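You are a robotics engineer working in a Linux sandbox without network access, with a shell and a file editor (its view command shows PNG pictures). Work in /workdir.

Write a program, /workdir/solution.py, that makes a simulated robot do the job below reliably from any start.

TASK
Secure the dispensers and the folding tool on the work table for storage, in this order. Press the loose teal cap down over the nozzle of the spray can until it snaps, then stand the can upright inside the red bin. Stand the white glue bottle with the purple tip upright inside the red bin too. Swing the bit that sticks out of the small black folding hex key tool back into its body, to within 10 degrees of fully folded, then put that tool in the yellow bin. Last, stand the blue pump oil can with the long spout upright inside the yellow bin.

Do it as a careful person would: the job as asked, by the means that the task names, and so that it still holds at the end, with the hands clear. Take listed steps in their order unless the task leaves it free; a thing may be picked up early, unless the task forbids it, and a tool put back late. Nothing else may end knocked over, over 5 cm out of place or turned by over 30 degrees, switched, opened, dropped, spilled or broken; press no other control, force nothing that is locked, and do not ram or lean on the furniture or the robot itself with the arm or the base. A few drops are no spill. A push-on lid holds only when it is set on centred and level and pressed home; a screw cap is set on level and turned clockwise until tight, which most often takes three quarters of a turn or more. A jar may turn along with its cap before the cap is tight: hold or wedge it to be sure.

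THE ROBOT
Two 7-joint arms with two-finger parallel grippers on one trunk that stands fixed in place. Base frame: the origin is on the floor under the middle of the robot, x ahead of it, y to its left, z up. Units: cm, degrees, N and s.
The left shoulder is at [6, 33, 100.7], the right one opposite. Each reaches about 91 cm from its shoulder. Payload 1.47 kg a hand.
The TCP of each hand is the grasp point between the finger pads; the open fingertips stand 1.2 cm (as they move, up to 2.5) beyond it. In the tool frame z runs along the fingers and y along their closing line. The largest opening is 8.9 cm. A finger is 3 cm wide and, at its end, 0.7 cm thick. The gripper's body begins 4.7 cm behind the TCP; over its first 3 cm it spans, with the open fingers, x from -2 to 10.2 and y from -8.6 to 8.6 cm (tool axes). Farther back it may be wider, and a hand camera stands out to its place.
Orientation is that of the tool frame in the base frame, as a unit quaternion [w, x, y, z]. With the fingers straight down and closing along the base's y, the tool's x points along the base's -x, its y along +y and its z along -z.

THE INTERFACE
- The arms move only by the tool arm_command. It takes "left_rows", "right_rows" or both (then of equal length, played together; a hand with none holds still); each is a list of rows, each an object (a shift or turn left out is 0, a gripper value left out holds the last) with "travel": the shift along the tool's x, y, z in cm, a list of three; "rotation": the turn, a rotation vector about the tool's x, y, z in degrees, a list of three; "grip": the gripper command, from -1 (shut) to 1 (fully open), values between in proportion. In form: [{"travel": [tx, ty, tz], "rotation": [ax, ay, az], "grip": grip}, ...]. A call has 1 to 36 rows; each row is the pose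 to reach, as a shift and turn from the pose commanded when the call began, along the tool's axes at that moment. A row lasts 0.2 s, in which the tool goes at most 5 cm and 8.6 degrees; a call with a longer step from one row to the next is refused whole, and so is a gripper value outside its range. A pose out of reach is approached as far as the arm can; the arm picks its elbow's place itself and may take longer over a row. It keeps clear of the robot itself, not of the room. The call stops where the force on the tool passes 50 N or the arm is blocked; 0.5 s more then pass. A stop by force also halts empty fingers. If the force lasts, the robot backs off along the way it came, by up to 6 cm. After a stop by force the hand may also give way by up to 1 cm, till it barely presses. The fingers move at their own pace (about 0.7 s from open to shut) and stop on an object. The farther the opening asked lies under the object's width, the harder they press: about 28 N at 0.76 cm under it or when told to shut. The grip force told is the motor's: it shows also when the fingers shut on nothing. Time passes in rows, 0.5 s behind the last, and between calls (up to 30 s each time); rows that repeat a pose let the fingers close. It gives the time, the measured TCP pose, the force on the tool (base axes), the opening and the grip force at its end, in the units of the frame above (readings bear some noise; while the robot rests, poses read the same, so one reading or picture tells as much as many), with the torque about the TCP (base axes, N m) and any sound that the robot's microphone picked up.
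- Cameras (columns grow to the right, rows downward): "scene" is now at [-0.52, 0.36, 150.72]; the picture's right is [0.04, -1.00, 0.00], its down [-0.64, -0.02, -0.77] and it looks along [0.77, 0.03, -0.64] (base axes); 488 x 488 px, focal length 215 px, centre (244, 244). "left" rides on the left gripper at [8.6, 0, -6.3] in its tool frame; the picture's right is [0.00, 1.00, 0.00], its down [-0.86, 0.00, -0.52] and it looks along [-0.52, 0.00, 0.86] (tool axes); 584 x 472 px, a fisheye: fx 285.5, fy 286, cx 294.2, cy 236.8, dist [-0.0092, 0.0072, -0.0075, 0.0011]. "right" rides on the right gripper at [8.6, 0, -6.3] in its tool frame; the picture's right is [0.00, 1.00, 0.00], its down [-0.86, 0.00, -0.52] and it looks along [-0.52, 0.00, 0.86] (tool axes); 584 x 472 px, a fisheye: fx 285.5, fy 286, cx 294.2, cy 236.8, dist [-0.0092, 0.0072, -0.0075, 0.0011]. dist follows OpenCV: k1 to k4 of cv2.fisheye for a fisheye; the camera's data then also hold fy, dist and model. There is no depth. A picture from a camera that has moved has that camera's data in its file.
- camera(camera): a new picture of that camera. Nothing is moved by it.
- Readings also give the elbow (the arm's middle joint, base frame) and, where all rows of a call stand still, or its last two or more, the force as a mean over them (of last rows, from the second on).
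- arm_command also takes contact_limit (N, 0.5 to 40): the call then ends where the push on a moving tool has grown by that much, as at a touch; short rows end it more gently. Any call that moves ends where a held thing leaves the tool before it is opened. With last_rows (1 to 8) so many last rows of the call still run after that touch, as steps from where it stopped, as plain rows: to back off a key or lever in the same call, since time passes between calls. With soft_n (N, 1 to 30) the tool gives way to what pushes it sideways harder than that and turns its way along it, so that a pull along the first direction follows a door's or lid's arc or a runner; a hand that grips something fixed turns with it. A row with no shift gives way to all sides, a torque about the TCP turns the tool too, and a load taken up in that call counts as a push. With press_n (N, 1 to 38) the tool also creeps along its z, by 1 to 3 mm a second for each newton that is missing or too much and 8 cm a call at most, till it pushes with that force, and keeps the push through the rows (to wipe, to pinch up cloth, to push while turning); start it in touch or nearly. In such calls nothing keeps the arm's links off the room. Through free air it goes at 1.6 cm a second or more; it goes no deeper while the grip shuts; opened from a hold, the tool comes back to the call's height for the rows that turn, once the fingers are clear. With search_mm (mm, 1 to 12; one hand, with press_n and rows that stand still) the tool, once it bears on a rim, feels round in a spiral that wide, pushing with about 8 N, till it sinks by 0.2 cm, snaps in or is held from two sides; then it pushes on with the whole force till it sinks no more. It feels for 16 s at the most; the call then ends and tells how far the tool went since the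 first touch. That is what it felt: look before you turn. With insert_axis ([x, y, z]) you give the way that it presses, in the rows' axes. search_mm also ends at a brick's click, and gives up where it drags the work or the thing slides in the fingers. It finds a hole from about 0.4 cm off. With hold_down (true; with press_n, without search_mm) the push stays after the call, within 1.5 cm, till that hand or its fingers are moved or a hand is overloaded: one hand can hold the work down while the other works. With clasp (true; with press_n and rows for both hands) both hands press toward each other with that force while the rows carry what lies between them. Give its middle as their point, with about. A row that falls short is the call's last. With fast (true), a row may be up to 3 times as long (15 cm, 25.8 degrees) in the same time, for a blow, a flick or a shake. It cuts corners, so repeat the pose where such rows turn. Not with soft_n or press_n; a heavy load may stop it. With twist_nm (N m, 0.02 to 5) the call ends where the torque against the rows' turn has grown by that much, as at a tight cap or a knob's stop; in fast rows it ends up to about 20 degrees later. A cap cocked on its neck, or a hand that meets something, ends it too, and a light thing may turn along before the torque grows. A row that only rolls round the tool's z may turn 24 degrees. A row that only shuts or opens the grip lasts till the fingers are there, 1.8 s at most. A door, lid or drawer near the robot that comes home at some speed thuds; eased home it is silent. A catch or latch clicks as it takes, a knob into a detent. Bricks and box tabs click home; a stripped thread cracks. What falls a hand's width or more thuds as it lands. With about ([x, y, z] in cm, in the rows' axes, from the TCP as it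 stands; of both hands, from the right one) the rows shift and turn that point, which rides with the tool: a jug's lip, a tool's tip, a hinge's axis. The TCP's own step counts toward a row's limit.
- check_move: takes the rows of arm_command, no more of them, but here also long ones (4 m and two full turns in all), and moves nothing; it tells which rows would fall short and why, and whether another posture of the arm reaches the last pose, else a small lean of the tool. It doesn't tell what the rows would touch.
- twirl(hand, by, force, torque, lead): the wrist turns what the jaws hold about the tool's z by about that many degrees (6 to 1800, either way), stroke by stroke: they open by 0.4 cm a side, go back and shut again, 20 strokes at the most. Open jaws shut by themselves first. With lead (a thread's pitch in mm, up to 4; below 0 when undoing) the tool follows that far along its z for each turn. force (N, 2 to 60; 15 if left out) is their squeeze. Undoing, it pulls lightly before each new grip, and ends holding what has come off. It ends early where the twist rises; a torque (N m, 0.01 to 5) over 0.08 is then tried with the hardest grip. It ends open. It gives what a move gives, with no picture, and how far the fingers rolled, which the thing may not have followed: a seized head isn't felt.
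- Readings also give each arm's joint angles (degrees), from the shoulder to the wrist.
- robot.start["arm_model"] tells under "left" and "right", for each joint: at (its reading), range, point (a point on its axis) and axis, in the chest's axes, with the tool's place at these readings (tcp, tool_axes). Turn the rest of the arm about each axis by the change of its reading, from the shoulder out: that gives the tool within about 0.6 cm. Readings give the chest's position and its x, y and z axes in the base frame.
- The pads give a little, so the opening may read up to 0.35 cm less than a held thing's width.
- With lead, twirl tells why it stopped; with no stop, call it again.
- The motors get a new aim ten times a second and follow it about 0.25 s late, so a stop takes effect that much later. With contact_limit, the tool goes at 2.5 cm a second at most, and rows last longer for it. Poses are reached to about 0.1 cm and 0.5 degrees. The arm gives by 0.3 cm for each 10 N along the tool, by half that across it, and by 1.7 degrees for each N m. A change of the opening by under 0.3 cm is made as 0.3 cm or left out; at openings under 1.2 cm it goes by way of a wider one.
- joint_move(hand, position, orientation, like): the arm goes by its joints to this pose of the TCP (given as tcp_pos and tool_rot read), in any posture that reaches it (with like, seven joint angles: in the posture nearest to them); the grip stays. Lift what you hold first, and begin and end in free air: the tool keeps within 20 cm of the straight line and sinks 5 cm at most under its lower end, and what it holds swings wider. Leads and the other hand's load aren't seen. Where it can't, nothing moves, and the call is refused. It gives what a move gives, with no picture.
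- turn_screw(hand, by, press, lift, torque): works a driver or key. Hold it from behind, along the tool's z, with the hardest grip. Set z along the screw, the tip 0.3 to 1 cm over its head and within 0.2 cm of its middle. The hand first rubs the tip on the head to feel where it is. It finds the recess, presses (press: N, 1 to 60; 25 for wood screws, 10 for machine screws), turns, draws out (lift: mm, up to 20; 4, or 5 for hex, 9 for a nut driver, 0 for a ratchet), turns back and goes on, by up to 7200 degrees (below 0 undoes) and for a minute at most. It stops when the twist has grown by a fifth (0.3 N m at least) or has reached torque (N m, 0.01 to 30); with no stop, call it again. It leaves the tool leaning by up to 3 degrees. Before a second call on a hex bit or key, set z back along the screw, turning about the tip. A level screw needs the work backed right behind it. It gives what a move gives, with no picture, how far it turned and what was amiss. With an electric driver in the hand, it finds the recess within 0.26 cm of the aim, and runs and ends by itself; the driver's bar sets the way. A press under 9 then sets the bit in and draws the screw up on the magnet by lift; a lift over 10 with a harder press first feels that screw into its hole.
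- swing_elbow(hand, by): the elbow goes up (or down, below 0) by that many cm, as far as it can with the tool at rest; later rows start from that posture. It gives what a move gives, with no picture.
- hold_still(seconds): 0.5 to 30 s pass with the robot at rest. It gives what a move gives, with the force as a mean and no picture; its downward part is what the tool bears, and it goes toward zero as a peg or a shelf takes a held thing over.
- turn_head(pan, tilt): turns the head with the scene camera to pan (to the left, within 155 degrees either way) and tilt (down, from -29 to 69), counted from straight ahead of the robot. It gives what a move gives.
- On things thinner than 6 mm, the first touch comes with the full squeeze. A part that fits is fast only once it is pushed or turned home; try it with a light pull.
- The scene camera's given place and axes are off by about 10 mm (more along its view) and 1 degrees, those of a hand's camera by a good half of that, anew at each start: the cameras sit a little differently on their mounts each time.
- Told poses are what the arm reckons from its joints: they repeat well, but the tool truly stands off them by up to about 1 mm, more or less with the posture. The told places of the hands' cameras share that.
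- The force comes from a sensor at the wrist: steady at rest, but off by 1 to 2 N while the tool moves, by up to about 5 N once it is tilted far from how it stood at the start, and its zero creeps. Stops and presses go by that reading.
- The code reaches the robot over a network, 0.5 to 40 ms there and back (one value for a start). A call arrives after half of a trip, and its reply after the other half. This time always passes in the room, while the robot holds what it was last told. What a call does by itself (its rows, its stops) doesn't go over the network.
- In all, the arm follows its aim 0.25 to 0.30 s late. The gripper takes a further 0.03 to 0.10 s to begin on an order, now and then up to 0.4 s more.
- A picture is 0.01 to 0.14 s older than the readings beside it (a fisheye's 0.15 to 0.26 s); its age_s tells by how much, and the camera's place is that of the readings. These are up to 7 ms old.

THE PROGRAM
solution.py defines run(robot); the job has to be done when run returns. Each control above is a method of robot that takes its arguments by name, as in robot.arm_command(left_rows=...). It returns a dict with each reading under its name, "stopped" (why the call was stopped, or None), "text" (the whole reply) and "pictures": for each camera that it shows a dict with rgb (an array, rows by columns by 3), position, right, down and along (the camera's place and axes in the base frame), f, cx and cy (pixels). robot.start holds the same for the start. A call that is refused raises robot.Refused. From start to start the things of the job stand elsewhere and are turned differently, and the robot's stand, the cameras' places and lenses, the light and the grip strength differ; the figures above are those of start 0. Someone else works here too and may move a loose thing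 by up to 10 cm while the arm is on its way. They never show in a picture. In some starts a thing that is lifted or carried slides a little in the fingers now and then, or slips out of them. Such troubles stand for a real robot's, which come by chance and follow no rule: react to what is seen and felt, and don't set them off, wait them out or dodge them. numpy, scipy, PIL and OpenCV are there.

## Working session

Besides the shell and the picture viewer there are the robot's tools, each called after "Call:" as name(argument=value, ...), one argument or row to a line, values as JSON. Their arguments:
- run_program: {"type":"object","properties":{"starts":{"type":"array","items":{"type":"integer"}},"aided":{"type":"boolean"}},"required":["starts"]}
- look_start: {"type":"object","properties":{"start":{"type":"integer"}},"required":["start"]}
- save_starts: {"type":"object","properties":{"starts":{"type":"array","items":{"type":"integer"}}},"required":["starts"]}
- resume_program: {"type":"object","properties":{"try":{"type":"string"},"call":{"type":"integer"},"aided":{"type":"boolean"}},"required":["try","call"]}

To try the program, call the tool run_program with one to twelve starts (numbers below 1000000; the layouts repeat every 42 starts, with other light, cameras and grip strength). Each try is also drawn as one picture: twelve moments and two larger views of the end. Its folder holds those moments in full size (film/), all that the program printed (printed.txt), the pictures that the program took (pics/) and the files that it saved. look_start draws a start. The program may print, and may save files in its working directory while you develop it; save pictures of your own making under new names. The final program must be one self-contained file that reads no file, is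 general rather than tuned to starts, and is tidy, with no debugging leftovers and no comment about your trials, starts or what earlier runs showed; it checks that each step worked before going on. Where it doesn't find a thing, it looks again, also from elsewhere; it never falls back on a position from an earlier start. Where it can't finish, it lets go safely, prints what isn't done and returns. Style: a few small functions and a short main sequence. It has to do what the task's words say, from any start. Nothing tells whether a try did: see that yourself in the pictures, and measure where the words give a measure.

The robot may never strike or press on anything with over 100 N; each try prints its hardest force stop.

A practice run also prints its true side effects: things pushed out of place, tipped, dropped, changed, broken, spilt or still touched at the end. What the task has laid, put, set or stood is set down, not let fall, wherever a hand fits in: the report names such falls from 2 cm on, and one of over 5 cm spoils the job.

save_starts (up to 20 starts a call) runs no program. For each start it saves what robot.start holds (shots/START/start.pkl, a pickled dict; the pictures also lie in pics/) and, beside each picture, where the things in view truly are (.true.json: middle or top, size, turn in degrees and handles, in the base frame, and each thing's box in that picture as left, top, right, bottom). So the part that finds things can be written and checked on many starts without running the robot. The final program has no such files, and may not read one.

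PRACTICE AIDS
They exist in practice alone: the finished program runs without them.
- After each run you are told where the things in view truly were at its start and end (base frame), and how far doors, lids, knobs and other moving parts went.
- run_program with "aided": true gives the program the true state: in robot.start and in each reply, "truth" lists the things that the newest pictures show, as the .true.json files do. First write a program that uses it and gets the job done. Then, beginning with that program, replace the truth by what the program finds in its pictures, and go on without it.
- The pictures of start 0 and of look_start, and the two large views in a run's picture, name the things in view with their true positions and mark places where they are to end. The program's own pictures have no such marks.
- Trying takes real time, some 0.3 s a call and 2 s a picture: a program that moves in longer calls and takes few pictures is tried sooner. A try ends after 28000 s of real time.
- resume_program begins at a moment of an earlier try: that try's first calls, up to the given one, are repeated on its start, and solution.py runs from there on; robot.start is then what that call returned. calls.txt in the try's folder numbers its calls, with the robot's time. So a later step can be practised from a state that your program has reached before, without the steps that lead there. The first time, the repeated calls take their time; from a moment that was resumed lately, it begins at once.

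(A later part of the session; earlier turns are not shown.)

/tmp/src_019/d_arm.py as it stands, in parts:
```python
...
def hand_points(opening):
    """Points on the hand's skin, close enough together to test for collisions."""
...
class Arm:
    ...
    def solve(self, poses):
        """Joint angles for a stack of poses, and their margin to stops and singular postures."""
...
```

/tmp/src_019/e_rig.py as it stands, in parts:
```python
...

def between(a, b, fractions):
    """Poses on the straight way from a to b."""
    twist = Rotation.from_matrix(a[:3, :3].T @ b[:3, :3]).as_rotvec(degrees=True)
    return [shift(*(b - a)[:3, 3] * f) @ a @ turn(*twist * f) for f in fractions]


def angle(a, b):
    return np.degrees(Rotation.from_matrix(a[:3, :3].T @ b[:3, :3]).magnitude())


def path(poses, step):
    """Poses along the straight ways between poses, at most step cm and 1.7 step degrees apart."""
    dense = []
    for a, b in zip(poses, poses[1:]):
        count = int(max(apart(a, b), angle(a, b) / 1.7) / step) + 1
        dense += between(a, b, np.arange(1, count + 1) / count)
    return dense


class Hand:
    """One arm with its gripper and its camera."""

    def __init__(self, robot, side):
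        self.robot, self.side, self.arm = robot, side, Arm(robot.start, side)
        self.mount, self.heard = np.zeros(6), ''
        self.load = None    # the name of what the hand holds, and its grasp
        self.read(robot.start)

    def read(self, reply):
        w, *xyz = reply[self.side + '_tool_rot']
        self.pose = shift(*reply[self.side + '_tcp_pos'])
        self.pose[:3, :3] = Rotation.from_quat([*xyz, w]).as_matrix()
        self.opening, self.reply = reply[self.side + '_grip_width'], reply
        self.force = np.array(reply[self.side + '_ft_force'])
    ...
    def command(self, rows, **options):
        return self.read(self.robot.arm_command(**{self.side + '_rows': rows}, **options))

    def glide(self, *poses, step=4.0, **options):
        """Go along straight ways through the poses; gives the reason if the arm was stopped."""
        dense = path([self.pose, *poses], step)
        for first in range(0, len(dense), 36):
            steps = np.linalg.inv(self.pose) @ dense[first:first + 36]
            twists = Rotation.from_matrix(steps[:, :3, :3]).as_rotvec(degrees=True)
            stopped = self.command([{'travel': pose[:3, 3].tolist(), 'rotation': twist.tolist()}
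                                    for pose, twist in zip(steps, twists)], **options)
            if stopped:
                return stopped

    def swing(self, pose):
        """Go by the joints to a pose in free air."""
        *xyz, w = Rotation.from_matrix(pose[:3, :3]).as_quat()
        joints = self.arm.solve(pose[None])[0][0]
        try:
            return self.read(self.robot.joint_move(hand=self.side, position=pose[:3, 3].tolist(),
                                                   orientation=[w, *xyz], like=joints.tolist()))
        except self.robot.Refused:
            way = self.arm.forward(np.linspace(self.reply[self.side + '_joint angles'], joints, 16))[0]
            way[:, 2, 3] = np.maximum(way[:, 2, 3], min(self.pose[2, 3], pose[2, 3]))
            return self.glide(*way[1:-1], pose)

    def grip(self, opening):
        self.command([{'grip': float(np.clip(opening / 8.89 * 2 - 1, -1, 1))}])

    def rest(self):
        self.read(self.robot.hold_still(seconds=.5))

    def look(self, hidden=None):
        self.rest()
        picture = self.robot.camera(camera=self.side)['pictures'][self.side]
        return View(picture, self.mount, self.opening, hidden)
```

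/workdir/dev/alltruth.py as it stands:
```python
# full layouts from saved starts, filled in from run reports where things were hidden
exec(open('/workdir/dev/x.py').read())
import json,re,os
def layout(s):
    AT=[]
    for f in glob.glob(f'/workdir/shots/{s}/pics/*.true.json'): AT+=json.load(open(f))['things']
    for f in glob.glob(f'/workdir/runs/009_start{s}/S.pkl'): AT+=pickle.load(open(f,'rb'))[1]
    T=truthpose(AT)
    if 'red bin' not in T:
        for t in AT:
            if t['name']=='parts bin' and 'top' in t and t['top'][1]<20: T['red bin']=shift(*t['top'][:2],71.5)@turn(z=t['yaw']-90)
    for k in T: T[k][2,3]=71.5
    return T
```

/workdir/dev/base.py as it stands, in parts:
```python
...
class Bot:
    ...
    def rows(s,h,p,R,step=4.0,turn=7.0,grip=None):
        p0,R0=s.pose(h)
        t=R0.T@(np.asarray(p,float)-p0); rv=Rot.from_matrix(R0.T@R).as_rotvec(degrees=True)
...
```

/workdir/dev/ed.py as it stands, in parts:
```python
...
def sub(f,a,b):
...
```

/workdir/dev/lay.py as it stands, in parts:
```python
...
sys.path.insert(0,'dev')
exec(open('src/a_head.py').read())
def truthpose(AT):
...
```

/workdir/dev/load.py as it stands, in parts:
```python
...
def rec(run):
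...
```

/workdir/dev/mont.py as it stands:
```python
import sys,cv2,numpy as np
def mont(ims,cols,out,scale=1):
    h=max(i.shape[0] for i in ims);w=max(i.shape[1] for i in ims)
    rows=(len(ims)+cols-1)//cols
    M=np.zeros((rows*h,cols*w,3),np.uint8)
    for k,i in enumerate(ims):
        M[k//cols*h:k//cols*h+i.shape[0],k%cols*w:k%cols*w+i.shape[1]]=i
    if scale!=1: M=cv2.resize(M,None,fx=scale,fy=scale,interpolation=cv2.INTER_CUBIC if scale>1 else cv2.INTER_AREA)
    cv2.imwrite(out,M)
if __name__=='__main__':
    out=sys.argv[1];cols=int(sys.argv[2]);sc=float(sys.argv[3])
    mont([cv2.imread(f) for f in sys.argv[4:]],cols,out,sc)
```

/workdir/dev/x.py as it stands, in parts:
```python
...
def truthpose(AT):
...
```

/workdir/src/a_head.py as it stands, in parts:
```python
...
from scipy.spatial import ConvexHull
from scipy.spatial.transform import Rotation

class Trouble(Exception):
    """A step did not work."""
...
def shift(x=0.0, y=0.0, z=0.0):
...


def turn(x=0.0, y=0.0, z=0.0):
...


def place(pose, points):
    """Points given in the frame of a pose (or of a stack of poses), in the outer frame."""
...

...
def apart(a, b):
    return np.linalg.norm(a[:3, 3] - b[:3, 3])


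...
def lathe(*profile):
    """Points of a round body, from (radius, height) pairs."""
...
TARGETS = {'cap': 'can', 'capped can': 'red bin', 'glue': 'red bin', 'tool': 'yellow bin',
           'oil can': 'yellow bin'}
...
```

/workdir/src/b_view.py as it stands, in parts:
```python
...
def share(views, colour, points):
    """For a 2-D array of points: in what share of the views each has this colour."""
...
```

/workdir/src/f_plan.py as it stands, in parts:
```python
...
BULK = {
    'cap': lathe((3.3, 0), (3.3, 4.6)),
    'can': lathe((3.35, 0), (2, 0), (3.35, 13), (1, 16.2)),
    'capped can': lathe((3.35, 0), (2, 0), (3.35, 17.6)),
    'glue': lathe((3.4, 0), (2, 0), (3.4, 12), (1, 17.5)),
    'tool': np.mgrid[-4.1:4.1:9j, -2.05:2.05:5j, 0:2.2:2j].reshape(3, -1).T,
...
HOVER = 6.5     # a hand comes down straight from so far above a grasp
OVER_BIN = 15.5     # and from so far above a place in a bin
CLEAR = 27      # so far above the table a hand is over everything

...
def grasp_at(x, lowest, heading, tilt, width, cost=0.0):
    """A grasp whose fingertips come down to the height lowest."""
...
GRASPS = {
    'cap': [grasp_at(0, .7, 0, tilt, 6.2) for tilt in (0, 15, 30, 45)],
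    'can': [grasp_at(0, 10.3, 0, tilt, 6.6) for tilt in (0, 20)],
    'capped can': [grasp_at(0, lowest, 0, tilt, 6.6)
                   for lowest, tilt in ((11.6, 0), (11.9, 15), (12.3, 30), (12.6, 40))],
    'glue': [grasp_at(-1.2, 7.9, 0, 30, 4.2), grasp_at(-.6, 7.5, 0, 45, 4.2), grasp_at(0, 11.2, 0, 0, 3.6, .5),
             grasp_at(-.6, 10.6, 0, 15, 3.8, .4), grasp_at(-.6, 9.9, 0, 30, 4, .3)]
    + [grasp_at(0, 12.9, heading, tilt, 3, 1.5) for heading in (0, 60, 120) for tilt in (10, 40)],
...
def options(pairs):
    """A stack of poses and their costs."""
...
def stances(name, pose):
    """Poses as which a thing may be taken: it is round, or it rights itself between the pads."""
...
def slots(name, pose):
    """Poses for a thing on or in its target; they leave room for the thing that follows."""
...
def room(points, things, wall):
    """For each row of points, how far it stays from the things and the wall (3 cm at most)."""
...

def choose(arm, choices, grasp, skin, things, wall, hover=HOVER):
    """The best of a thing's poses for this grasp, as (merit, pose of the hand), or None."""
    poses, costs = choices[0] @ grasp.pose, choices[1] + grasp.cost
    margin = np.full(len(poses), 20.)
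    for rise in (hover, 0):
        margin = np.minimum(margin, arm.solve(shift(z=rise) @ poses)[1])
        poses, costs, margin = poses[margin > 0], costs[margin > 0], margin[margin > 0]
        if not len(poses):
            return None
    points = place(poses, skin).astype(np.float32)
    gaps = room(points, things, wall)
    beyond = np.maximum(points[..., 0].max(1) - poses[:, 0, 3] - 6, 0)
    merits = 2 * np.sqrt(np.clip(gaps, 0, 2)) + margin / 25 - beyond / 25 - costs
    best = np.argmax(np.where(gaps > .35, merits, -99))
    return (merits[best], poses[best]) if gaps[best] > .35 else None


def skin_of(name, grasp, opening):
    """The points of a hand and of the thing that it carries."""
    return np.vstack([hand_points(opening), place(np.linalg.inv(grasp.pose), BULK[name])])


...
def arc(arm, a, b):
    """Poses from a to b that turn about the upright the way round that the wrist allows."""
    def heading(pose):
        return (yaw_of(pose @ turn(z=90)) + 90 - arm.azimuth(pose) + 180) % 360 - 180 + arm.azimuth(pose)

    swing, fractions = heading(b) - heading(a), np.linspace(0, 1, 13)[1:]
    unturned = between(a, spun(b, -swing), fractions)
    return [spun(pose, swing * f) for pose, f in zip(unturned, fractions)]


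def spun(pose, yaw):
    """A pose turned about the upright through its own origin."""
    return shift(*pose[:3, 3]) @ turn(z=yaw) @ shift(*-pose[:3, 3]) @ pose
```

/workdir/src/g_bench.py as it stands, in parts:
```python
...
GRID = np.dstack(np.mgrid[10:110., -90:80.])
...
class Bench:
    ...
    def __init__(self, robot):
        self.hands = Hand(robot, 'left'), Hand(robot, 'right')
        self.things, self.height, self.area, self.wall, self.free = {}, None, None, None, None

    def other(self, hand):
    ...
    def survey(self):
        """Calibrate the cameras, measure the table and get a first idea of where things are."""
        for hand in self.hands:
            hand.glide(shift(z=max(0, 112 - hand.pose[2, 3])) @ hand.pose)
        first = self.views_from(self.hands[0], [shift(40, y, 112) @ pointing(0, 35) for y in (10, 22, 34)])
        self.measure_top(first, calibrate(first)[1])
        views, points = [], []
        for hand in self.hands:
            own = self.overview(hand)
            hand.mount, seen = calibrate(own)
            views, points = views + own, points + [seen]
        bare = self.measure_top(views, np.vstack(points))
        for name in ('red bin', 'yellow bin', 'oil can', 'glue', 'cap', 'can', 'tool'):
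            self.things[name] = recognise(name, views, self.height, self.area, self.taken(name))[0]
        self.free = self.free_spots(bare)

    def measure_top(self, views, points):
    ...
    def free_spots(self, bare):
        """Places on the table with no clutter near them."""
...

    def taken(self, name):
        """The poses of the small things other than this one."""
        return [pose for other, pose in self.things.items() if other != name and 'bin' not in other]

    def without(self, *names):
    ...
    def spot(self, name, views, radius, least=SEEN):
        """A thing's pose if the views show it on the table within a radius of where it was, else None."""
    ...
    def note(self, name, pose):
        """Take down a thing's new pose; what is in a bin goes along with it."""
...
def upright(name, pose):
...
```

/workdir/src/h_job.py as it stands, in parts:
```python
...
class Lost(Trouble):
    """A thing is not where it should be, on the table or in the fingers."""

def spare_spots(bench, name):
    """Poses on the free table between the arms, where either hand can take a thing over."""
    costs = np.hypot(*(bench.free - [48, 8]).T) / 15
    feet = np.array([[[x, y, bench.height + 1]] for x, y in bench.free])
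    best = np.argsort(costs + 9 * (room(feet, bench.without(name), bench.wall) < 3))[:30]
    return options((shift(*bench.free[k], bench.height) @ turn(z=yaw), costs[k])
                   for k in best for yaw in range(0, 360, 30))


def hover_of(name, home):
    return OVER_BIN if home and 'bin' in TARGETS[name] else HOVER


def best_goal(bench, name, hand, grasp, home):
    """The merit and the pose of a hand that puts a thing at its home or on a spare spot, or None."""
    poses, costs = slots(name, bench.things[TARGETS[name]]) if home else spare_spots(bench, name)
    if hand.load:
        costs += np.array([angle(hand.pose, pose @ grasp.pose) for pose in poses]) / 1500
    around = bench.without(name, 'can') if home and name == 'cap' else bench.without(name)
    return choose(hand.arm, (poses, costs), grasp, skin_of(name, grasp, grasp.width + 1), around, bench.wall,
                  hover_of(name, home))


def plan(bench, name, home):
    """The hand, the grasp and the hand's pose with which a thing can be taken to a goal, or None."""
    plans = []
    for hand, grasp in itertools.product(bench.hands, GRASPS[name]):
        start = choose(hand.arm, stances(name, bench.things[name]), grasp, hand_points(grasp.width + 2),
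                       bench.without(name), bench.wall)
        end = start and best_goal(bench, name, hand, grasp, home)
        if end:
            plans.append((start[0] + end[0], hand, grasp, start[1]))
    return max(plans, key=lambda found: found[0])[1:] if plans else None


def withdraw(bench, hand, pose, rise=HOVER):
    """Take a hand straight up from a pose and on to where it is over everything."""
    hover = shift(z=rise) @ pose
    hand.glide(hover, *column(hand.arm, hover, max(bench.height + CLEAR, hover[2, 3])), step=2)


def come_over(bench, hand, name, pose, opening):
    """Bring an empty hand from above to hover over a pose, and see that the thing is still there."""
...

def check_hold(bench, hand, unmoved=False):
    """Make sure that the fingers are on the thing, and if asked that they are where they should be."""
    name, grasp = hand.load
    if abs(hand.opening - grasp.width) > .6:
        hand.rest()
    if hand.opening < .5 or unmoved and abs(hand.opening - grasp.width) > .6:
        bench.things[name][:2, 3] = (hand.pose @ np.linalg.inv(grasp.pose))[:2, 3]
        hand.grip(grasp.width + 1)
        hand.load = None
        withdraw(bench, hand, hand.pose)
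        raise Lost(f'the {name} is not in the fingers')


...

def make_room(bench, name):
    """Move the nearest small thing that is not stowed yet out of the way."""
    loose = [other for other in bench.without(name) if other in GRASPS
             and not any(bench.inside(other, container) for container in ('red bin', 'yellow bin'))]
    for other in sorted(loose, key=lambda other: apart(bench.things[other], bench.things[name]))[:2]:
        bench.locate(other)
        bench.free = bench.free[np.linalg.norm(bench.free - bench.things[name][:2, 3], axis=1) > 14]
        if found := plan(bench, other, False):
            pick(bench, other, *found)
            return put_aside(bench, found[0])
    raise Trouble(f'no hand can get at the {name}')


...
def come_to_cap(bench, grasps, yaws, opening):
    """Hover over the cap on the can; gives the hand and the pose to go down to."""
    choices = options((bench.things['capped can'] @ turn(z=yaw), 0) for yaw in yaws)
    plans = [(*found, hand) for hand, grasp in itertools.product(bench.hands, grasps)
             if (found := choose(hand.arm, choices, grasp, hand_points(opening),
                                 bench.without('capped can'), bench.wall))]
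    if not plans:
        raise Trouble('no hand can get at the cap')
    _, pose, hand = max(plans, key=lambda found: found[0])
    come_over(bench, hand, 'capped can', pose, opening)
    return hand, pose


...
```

View /tmp/m.png

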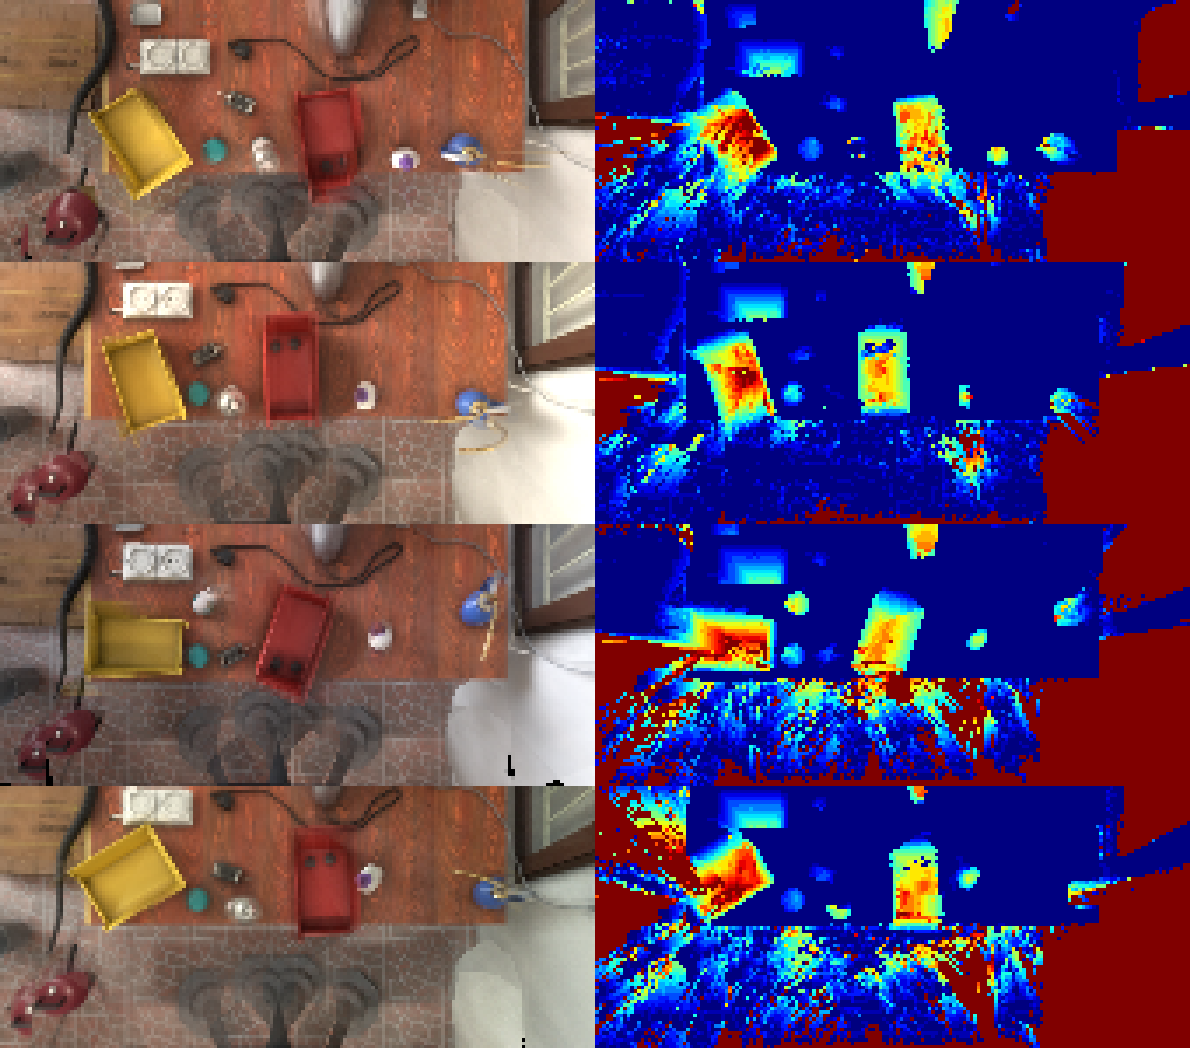

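```bash
cd /workdir; cat > /tmp/mv.py <<'E'
exec(open('/workdir/dev/load.py').read())
exec(open('/workdir/dev/alltruth.py').read())
for d in sorted(glob.glob('/workdir/runs/019*')+glob.glob('/workdir/runs/018_start27')+glob.glob('/workdir/runs/018_start9')):
    s=int(d.split('start')[1]); REC,_=pickle.load(open(d+'/rec.pkl','rb'))
    AT=[]
    for f in glob.glob(f'/workdir/shots/{s}/pics/*.true.json'): AT+=json.load(open(f))['things']
    T=truthpose(AT); out={}
    for r in REC:
        n=r['name']
        if r['true'] is not None and n in T:
            e=round(float(np.hypot(*(r['true']-T[n])[:2,3])),1)
            if not out.setdefault(n,[]) or abs(out[n][-1][1]-e)>.3: out[n].append((r['calls'][-1],e))
    print(s,{k:v for k,v in out.items()})
E
python /tmp/mv.py | cut -c1-330; grep -h -A1 'left the tool' runs/01[89]*/log.txt runs/02*/log.txt | grep hold | cut -c1-120
```

```text
27 {'red bin': [(43, 0.0)], 'yellow bin': [(43, 0.0)], 'oil can': [(43, 0.0), (275, 63.0), (296, 103.4)], 'glue': [(43, 0.0), (185, 22.5)], 'cap': [(43, 0.0), (85, 23.4)], 'can': [(43, 0.0)], 'tool': [(43, 0.0), (235, 22.3)]}
9 {'red bin': [(43, 0.0)], 'yellow bin': [(43, 0.0)], 'oil can': [(43, 0.0), (243, 58.8), (264, 98.5)], 'glue': [(43, 0.0), (154, 15.5)], 'cap': [(43, 0.0)], 'can': [(43, 0.0)], 'tool': [(43, 0.0), (203, 24.6)]}
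1 {'red bin': [(43, 0.0)], 'yellow bin': [(43, 0.0)], 'oil can': [(43, 0.0), (330, 61.0), (352, 60.3), (374, 59.7), (395, 89.0)], 'glue': [(43, 0.0), (155, 23.2)], 'cap': [(43, 0.0)], 'can': [(43, 0.0)], 'tool': [(43, 0.0), (193, 3.3), (290, 32.0)]}
10 {'red bin': [(43, 0.0)], 'yellow bin': [(43, 0.0)], 'oil can': [(43, 0.0), (247, 39.8), (268, 71.9)], 'glue': [(43, 0.0), (155, 26.7)], 'can': [(43, 0.0)], 'tool': [(43, 0.0), (207, 20.3)]}
11 {'red bin': [(43, 0.0)], 'yellow bin': [(43, 0.0)], 'oil can': [(43, 0.0), (244, 72.9), (265, 106.2)], 'glue': [(43, 0.0), (155, 25.1)], 'cap': [(43, 0.0)], 'can': [(43, 0.0)], 'tool': [(43, 0.0), (204, 33.0)]}
2 {'red bin': [(43, 0.0)], 'yellow bin': [(43, 0.0)], 'oil can': [(43, 0.0)], 'glue': [(43, 0.0)], 'cap': [(43, 0.0), (110, 3.0)], 'can': [(43, 0.0), (81, 17.8)], 'tool': [(43, 0.0)]}
3 {'red bin': [(43, 0.0)], 'yellow bin': [(43, 0.0)], 'oil can': [(43, 0.0), (243, 59.6), (264, 95.1)], 'glue': [(43, 0.0), (154, 20.0)], 'can': [(43, 0.0)], 'tool': [(43, 0.0), (203, 28.1)]}
4 {'red bin': [(43, 0.0)], 'yellow bin': [(43, 0.0)], 'oil can': [(43, 0.0), (250, 67.5), (271, 103.5)], 'glue': [(43, 0.0), (154, 22.0)], 'can': [(43, 0.0)], 'tool': [(43, 0.0), (209, 27.7)]}
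5 {'red bin': [(43, 0.0)], 'yellow bin': [(43, 0.0)], 'oil can': [(43, 0.0), (244, 67.5), (265, 99.4)], 'glue': [(43, 0.0), (155, 28.0)], 'cap': [(43, 0.0)], 'can': [(43, 0.0)], 'tool': [(43, 0.0), (204, 22.9)]}
6 {'red bin': [(43, 0.0)], 'yellow bin': [(43, 0.0)], 'oil can': [(43, 0.0), (239, 56.8), (270, 57.6)], 'glue': [(43, 0.0), (160, 15.6)], 'cap': [(43, 0.0)], 'can': [(43, 0.0)], 'tool': [(43, 0.0), (198, 3.3)]}
7 {'yellow bin': [(43, 0.0)], 'oil can': [(43, 0.0)], 'glue': [(43, 0.0), (241, 48.2)], 'cap': [(43, 0.0)], 'can': [(43, 0.0), (109, 5.0)], 'tool': [(43, 0.0)]}
8 {'yellow bin': [(43, 0.0)], 'oil can': [(43, 0.0), (244, 65.6), (265, 98.5)], 'glue': [(43, 0.0), (155, 16.6)], 'can': [(43, 0.0)], 'tool': [(43, 0.0), (204, 32.2)]}
[178 268s]   hold tool l w 0.0 F [ 0.  -0.7 -0.5] z 39.01
[338 531s]   hold oil can l w 0.0 F [ 0.3  0.  -0.1] z 3.01
[96 126s]   hold cap l w 5.96 F [0.  0.1 0.2] z 19.61
[183 268s]   hold tool l w 0.0 F [ 0.3 -0.5 -0.7] z 39.26
[70 93s]   hold can l w 4.16 F [-1.9  0.7  7. ] z 3.92
[204 302s]   hold glue r w 1.25 F [-0.4 -0.2  0.7] z 3.02
[227 333s]   hold glue r w 0.0 F [-0.4 -0.3 -0.2] z 20.99
[145 222s]   hold cap l w 5.91 F [ 0.1  0.  -0.2] z 13.45
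[296 508s]   hold oil can r w 0.0 F [0.2 0.1 0.2] z 8.89
[74 98s]   hold can r w 1.57 F [0.7 0.3 3.3] z 5.0
[99 135s]   hold cap l w 0.0 F [-0.3  0.6 -0.5] z 19.65
[143 209s]   hold capped can l w 0.0 F [ 0.  -0.8 -0.3] z 11.24
```

```bash
cd /workdir; for d in runs/019_* runs/021_*; do grep 'see tool n2' $d/log.txt | sed -n '1p;$p' | sed -E 's/.* q ([0-9.]+) .*face ([^ ]+) .*/q\1 \2/' | tr '\n' ' '; echo; done | paste - - ; python dev/dg.py 019_start1 019_start6 019_start7 021 | grep -E '^   ' | sed -E 's/; /\n/g' | grep '^=' | tr '\n' ' '; echo; grep -h -E 'F \[' runs/019_start3/log.txt | grep pick | cut -c1-90
```

```text
q0.74 1.12/0.07 q0.49 0.03/0.03 	q0.86 1.22/0.11 q0.50 0.01/0.02 
q0.86 0.87/0.07 q0.58 0.02/0.02 	
q0.87 0.91/0.03 q0.71 0.03/0.01 	q0.81 0.81/0.66 q0.65 0.29/0.02 
q0.86 0.74/0.04 q0.78 0.76/0.03 	q0.88 1.44/0.06 q0.37 0.06/0.04 
	q0.83 0.78/0.05 q0.49 0.01/0.02 
q0.85 0.89/0.04 q0.51 0.04/0.02 	
q0.82 0.67/0.02 q0.58 0.03/0.02 	
=6.54 z13.14 =6.54 z2.31 =2.9 z0.39 =4.09 z0.7 =0.88 z0.13 =0.88 z0.49 =6.55 z13.08 =6.51 z0.46 =2.92 z0.37 =4.07 z0.58 =0.88 z0.1 =0.88 z0.42 =6.61 z13.05 =6.61 z0.36 =2.91 z0.45 =4.09 z0.93 =0.87 z0.0 =0.87 z0.38 =6.57 z13.09 =6.57 z0.46 =2.93 z0.38 =0.87 z0.88 =0.87 z0.05 =0.87 z0.07 =0.87 z0.09 =0.87 z0.54 =0.87 z0.05 =0.87 z0.01 =6.57 z0.15 =6.53 z13.12 =6.6 z0.44 =6.51 z13.08 =6.61 z0.43 =4.13 z0.43 =4.09 z0.02 =4.09 z0.72 =1.57 z5.0 =6.52 z13.04 =6.56 z0.42 =3.35 z0.41 =4.08 z0.57 =0.88 z0.01 =0.88 z0.35 =6.6 z0.0 =6.47 z13.1 
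[64 82s] pick l [56.89 22.97 77.51] w 6.29 F [ 0.   0.2 -0.3] q [ 11  26   1 118   0  37 -
[108 153s] pick r [53.63 13.21 87.99] w 6.61 F [ 0.4 -0.3 -3.7] q [  42   44    4   68   -
[141 199s] pick r [ 65.43 -27.8   89.97] w 2.93 F [ 0.7 -0.5 -3.7] q [  4  28   1  91   0 
[175 252s] pick l [71.51 13.77 77.51] w 4.12 F [ 0.1  0.2 -2. ] q [ 14  48   2  82   2  41
[224 349s] pick r [ 61.2  -47.5   91.14] w 0.87 F [ 0.8 -0.5 -4. ] q [-14  22   0  98   0 
[251 396s] pick l [57.86 10.33 90.97] w 0.87 F [-0.3  0.1 -3.9] q [ 24  21  -1  99   1  59
```

```bash
cd /workdir; rm -rf /tmp/src_021; cp -r src /tmp/src_021; cat > /tmp/e1.py <<'E'
exec(open('/workdir/dev/ed.py').read())
sub('a_head.py','from scipy.spatial.transform import Rotation','from scipy.spatial.transform import Rotation, Slerp')
between('e_rig.py','def between(a, b','class Hand:','''def angle(a, b):
    """By how much two poses, or stacks of poses, are turned against each other."""
    return np.degrees(np.arccos(np.clip(((a * b)[..., :3, :3].sum((-1, -2)) - 1) / 2, -1, 1)))


def mileage(poses):
    """How far along a way each of its poses lies; a turn of 1.7 degrees counts as a cm."""
    steps = np.maximum(apart(poses[1:], poses[:-1]), angle(poses[1:], poses[:-1]) / 1.7)
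    return np.r_[0, np.cumsum(steps + 1e-5)]


def spread(poses, count):
    """So many evenly spaced poses on the straight ways from the first of the poses to the last."""
    marks, found = mileage(poses), np.tile(np.eye(4), (count, 1, 1))
    at = np.linspace(0, marks[-1], count)
    found[:, :3, :3] = Slerp(marks, Rotation.from_matrix(poses[:, :3, :3]))(at).as_matrix()
    found[:, :3, 3] = np.transpose([np.interp(at, marks, line) for line in poses[:, :3, 3].T])
    return found


def path(poses, step=4.0):
    """Rows that lead through the poses, at most step cm apart."""
    poses = np.array(poses)
    return spread(poses, int(mileage(poses)[-1] / step) + 2)[1:]


''')
sub('a_head.py','''    return np.linalg.norm(a[:3, 3] - b[:3, 3])''','''    return np.linalg.norm((a - b)[..., :3, 3], axis=-1)''')
between('e_rig.py','    def glide(self','    def swing(','''    def follow(self, rows, **options):
        """Go through the poses, one in each row; gives the reason if the arm was stopped."""
        for first in range(0, len(rows), 36):
            steps = np.linalg.inv(self.pose) @ rows[first:first + 36]
            twists = Rotation.from_matrix(steps[:, :3, :3]).as_rotvec(degrees=True)
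            stopped = self.command([{'travel': pose[:3, 3].tolist(), 'rotation': twist.tolist()}
                                    for pose, twist in zip(steps, twists)], **options)
            if stopped:
                return stopped

    def glide(self, *poses, step=4.0, **options):
        return self.follow(path([self.pose, *poses], step), **options)

''')
sub('e_rig.py','''        self.load = None    # the name of what the hand holds, and its grasp
''','''        self.load = None    # the name of what the hand holds, and its grasp
        self.sag = 0        # how much lower than gripped it may hang
''')
# planning
sub('f_plan.py',"""    'glue': lathe((3.4, 0), (2, 0), (3.4, 12), (1, 17.5)),""","""    'glue': np.vstack([lathe((2.2, 0), (2.2, 10), (.2, 17.5)) + [x, 0, 0] for x in (-1.2, 1.2)]),""")
sub('f_plan.py','''CLEAR = 27 ''','''LOW = 2.8       # a load is carried so far above whatever is under it
CLEAR = 27 ''')
sub('f_plan.py','grasp_at(0, 11.2, 0, 0, 3.6, .5),','grasp_at(0, 11.2, 0, 0, 3.2, .5),')
sub('f_plan.py','grasp_at(-.6, 10.6, 0, 15, 3.8, .4), grasp_at(-.6, 9.9, 0, 30, 4, .3)]','grasp_at(-.6, 10.6, 0, 15, 3.4, .4), grasp_at(-.6, 9.9, 0, 30, 3.7, .3)]')
between('f_plan.py','def choose(','def skin_of(','''def rate(arm, choices, grasp, skin, things, wall, hover=HOVER):
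    """The poses in which a hand can hold a thing at these choices, and their merits."""
    poses, merits = choices[0] @ grasp.pose, -choices[1] - grasp.cost
    margin = np.full(len(poses), 20.)
    for rise in (hover, 0):
        margin = np.minimum(margin, arm.solve(shift(z=rise) @ poses)[1])
        poses, merits, margin = poses[margin > 0], merits[margin > 0], margin[margin > 0]
        if not len(poses):
            return poses, merits
    points = place(poses, skin).astype(np.float32)
    gaps = room(points, things, wall)
    beyond = np.maximum(points[..., 0].max(1) - poses[:, 0, 3] - 6, 0)
    merits += 2 * np.sqrt(np.clip(gaps, 0, 2)) + margin / 25 - beyond / 25
    return poses[gaps > .35], merits[gaps > .35]


def best_move(starts, goals):
    """The merit and the two poses of the best move from rated starts to rated goals, or None."""
    a, b = starts[0][:, None], goals[0][None]
    merits = starts[1][:, None] + goals[1] - angle(a, b) / 120 - apart(a, b) / 60
    if merits.size:
        i, j = np.unravel_index(np.argmax(merits), merits.shape)
        return merits[i, j], starts[0][i], goals[0][j]


''')
between('f_plan.py','    swing, fractions = heading(b)','def spun(','''    swing = heading(b) - heading(a)
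    unturned = spread(np.array([a, spun(b, -swing)]), 50)
    return np.array([spun(pose, yaw) for pose, yaw in zip(unturned, np.linspace(0, swing, 50))])


''')
open('/workdir/src/f_plan.py','a').write('''

def shortfall(poses, skin, skyline):
    """How much higher each pose would have to be for its skin to stay over a skyline."""
    points = place(poses, skin)
    cells = np.clip((points[..., :2] - GRID[0, 0]).round().astype(int), 0, np.subtract(skyline.shape, 1))
    return (skyline[cells[..., 0], cells[..., 1]] - points[..., 2]).max(1)


def low_way(poses, skin, skyline):
    """Rows along the poses that keep as low as the skyline lets them and come down straight at the end."""
    way, marks = poses.copy(), mileage(poses * [[1], [1], [0], [1]] + poses * [[0], [0], [1], [0]] * [1, 1, 1, 0])
    heights = poses[:, 2, 3] + shortfall(poses, skin, skyline)
    heights[[0, -1]] = np.maximum(heights, poses[:, 2, 3])[[0, -1]]
    way[:, 2, 3] = (heights - 2 * np.maximum(abs(marks[:, None] - marks) - 1, 0)).max(1)
    return np.concatenate([path([poses[0], *way]), way[-1:], path([way[-1], poses[-1]])])
''')
sub('f_plan.py','''    way, marks = poses.copy(), mileage(poses * [[1], [1], [0], [1]] + poses * [[0], [0], [1], [0]] * [1, 1, 1, 0])
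    heights = poses[:, 2, 3] + shortfall(poses, skin, skyline)
''','''    way, heights = poses.copy(), poses[:, 2, 3] + shortfall(poses, skin, skyline)
    way[:, 2, 3] = 0
    marks = mileage(way)
''')
# bench
sub('g_bench.py','''        self.things, self.height, self.area, self.wall, self.free = {}, None, None, None, None
''','''        self.things = {}
        self.height = self.area = self.wall = self.free = self.clutter = None
''')
sub('g_bench.py','''        self.free = self.free_spots(bare)
''','''        self.free, self.clutter = self.free_spots(bare), self.measure_clutter(views)
''')
sub('g_bench.py','''    def taken(self, name):''','''    def measure_clutter(self, views):
        """How high other things stand on the table: as high as no view sees the table through them."""
        x, y = GRID.transpose(2, 0, 1)
        hidden = [share(views, 'wood', np.dstack([x, y, 0 * x + self.height + z])) < .2 for z in range(1, 30)]
        known = room(np.dstack([x, y, 0 * x + self.height])[:, :, None], self.things, self.wall + 7) < 3
        tops = np.cumprod(hidden, 0).sum(0) * (x > self.area[0] + 3) * ~known
        return cv2.dilate(cv2.medianBlur(tops.astype(np.uint8), 3), np.ones((5, 5), np.uint8))

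    def skyline(self, name):
        """For each cell of GRID, the height that a thing has to stay over while it is carried."""
        points = np.moveaxis(np.mgrid[10:110., -90:80., 0:22.], 0, -1) + [0, 0, self.height]
        blocked = room(points[..., None, :], self.without(name), -200) < 1.8
        return self.height + LOW + np.maximum((blocked * np.arange(-1, 21)).max(2), self.clutter)

    def taken(self, name):''')
# job
between('h_job.py','def spare_spots(','def withdraw(','''def spare_spots(bench, name):
    """Poses on the free table, away from its edge and where either hand can take a thing over."""
    costs = np.hypot(*(bench.free - [bench.area[0] + 16, 10]).T / [[8], [15]])
    feet = np.array([[[x, y, bench.height + 1]] for x, y in bench.free])
    best = np.argsort(costs + 9 * (room(feet, bench.without(name), bench.wall) < 3))[:30]
    return options((shift(*bench.free[k], bench.height) @ turn(z=yaw), costs[k])
                   for k in best for yaw in range(0, 360, 30))


def hover_of(name, home):
    return OVER_BIN if home and 'bin' in TARGETS[name] else HOVER


def goals(bench, name, hand, grasp, home):
    """Rated poses of a hand that puts a thing at its home or on a spare spot."""
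    choices = slots(name, bench.things[TARGETS[name]]) if home else spare_spots(bench, name)
    around = bench.without(name, 'can') if home and name == 'cap' else bench.without(name)
    return rate(hand.arm, choices, grasp, skin_of(name, grasp, grasp.width + 1), around, bench.wall,
                hover_of(name, home))


def best_goal(bench, hand, home):
    """The pose in which a hand had best put its load down, or None."""
    move = best_move(options([(hand.pose, 0)]), goals(bench, hand.load[0], hand, hand.load[1], home))
    return move and move[2]


def plan(bench, name, home):
    """The hand, the grasp and the hand's pose with which a thing can be taken to a goal, or None."""
    plans = []
    for hand, grasp in itertools.product(bench.hands, GRASPS[name]):
        starts = rate(hand.arm, stances(name, bench.things[name]), grasp, hand_points(grasp.width + 2),
                      bench.without(name), bench.wall)
        if len(starts[0]) and (move := best_move(starts, goals(bench, name, hand, grasp, home))):
            plans.append((move[0], hand, grasp, move[1]))
    return max(plans, key=lambda found: found[0])[1:] if plans else None


''')
sub('h_job.py','hover[2, 3])), step=2)','hover[2, 3])), step=3)')
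between('h_job.py','def check_hold(','def make_room(','''def height_of(bench, hand):
    """How high over the table a hand holds its load."""
    return place(hand.pose @ np.linalg.inv(hand.load[1].pose), BULK[hand.load[0]])[:, 2].min() - bench.height


def let_go(bench, hand, rise=HOVER):
    name, grasp = hand.load
    bench.things[name] = upright(name, hand.pose @ np.linalg.inv(grasp.pose))
    bench.things[name][2, 3] = bench.height
    hand.grip(grasp.width + 1)
    hand.load = None
    withdraw(bench, hand, hand.pose, rise)


def check_hold(bench, hand, stopped=None):
    """Make sure that the load is in the fingers; where it has slid, put it down if the table is near."""
    name, grasp = hand.load
    if stopped or abs(hand.opening - grasp.width) > .6:
        hand.rest()
        hand.sag = 3
        if hand.opening < .5 or height_of(bench, hand) < 5:
            if hand.opening >= .5:
                hand.glide(shift(z=-height_of(bench, hand)) @ hand.pose, step=.3, contact_limit=3)
            let_go(bench, hand)
            raise Lost(f'the {name} is not in the fingers')


def pick(bench, name, hand, grasp, pose):
    """Grip a thing and see that it comes along."""
    come_over(bench, hand, name, pose, grasp.width + 2)
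    if hand.glide(pose, step=1, contact_limit=5):
        withdraw(bench, hand, pose)
        raise Lost(f'something is in the way to the {name}')
    hand.grip(0)
    hand.load, hand.sag = (name, grasp), 0
    check_hold(bench, hand)
    check_hold(bench, hand, hand.glide(shift(z=LOW) @ pose, step=1))


def way_to(bench, hand, goal):
    """The rows to a goal that keep the load lowest and farthest from the table's edge."""
    def risk(rows):
        feet = (rows @ np.linalg.inv(grasp.pose))[:, :3, 3] - [bench.area[0], 0, bench.height]
        fall = np.clip((feet[:, 2] - 3) / 8, .15, 1) * np.clip(3 - feet[:, 0] / 7, 1, 3) + 3 * (feet[:, 0] < 3)
        return fall.sum() + 10 * np.clip(1 - hand.arm.solve(rows)[1] / 4, 0, 3).sum()

    name, grasp = hand.load
    skin, skyline = skin_of(name, grasp, grasp.width), bench.skyline(name) + hand.sag
    direct, swell = arc(hand.arm, hand.pose, goal), np.minimum(3 - abs(np.linspace(-3, 3, 50)), 1)
    return min((low_way(np.array([shift(bulge * part) for part in swell]) @ direct, skin, skyline)
                for bulge in range(-8, 25, 4)), key=risk)


def carry(bench, hand, goal):
    for _ in range(3):
        target = shift(z=hand.sag) @ goal
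        stopped = apart(hand.pose, target) > .5 and hand.follow(way_to(bench, hand, target))
        check_hold(bench, hand, stopped)
        if not stopped:
            return
    raise Trouble(f'the arm is stopped while it carries the {hand.load[0]}')


def set_down(bench, hand, pose, rise, slack):
    """Bring the load to a pose and let go once it rests; gives False if it does not, or too high."""
    carry(bench, hand, shift(z=LOW) @ pose)
    touched = hand.glide(shift(z=-1.5) @ pose, step=.3, contact_limit=3)
    check_hold(bench, hand)
    if touched and hand.pose[2, 3] - pose[2, 3] < slack + hand.sag:
        let_go(bench, hand, rise)
        return True
    hand.glide(shift(z=rise) @ pose, step=2)
    return False


def put_aside(bench, hand):
    """Put the load on a spare spot."""
    for _ in range(4):
        goal = best_goal(bench, hand, False)
        if goal is None:
            break
        if set_down(bench, hand, goal, HOVER, slack=3):
            return
        bench.free = bench.free[np.linalg.norm(bench.free - goal[:2, 3], axis=1) > 8]
    raise Trouble(f'there is no place to put the {hand.load[0]} down')


def target_stays(bench, hand, hover):
    """Look past the load at its target, if need be also from over it, and take down its place."""
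    name, grasp = hand.load
    target, views = TARGETS[name], []
    back = shift(*-10 * np.cross(hover[:3, 1], [0, 0, -1]) + [0, 0, 5]) @ hover
    for pose in hand.pose, hover, back:
        carry(bench, hand, pose)
        views.append(hand.look(place(np.linalg.inv(grasp.pose), BULK[name])))
        now = bench.spot(target, views, 13)
        if now is not None and apart(bench.things[target], now) < .9:
            return True
    if now is not None:
        bench.note(target, now)
    return False


def put_home(bench, hand):
    """Take the load to its target, following that if it has been moved; gives whether it worked."""
    name = hand.load[0]
    rise = hover_of(name, True)
    for _ in range(3):
        goal = best_goal(bench, hand, True)
        if goal is not None and target_stays(bench, hand, shift(z=rise) @ goal):
            return set_down(bench, hand, goal, rise, slack=1.2 if name == 'cap' else 3)
    return False


''')
between('h_job.py','    plans = [(*found, hand) for hand, grasp in','    come_over(bench, hand, \'capped can\'','''    plans = [(merit, pose, hand) for hand, grasp in itertools.product(bench.hands, grasps)
             for pose, merit in zip(*rate(hand.arm, choices, grasp, hand_points(opening),
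                                          bench.without('capped can'), bench.wall))]
    if not plans:
        raise Trouble('no hand can get at the cap')
    _, pose, hand = max(plans, key=lambda found: found[0])
''')
E
python /tmp/e1.py; grep -n "choose\|between(" src/*.py
```

```text
(no output)
```

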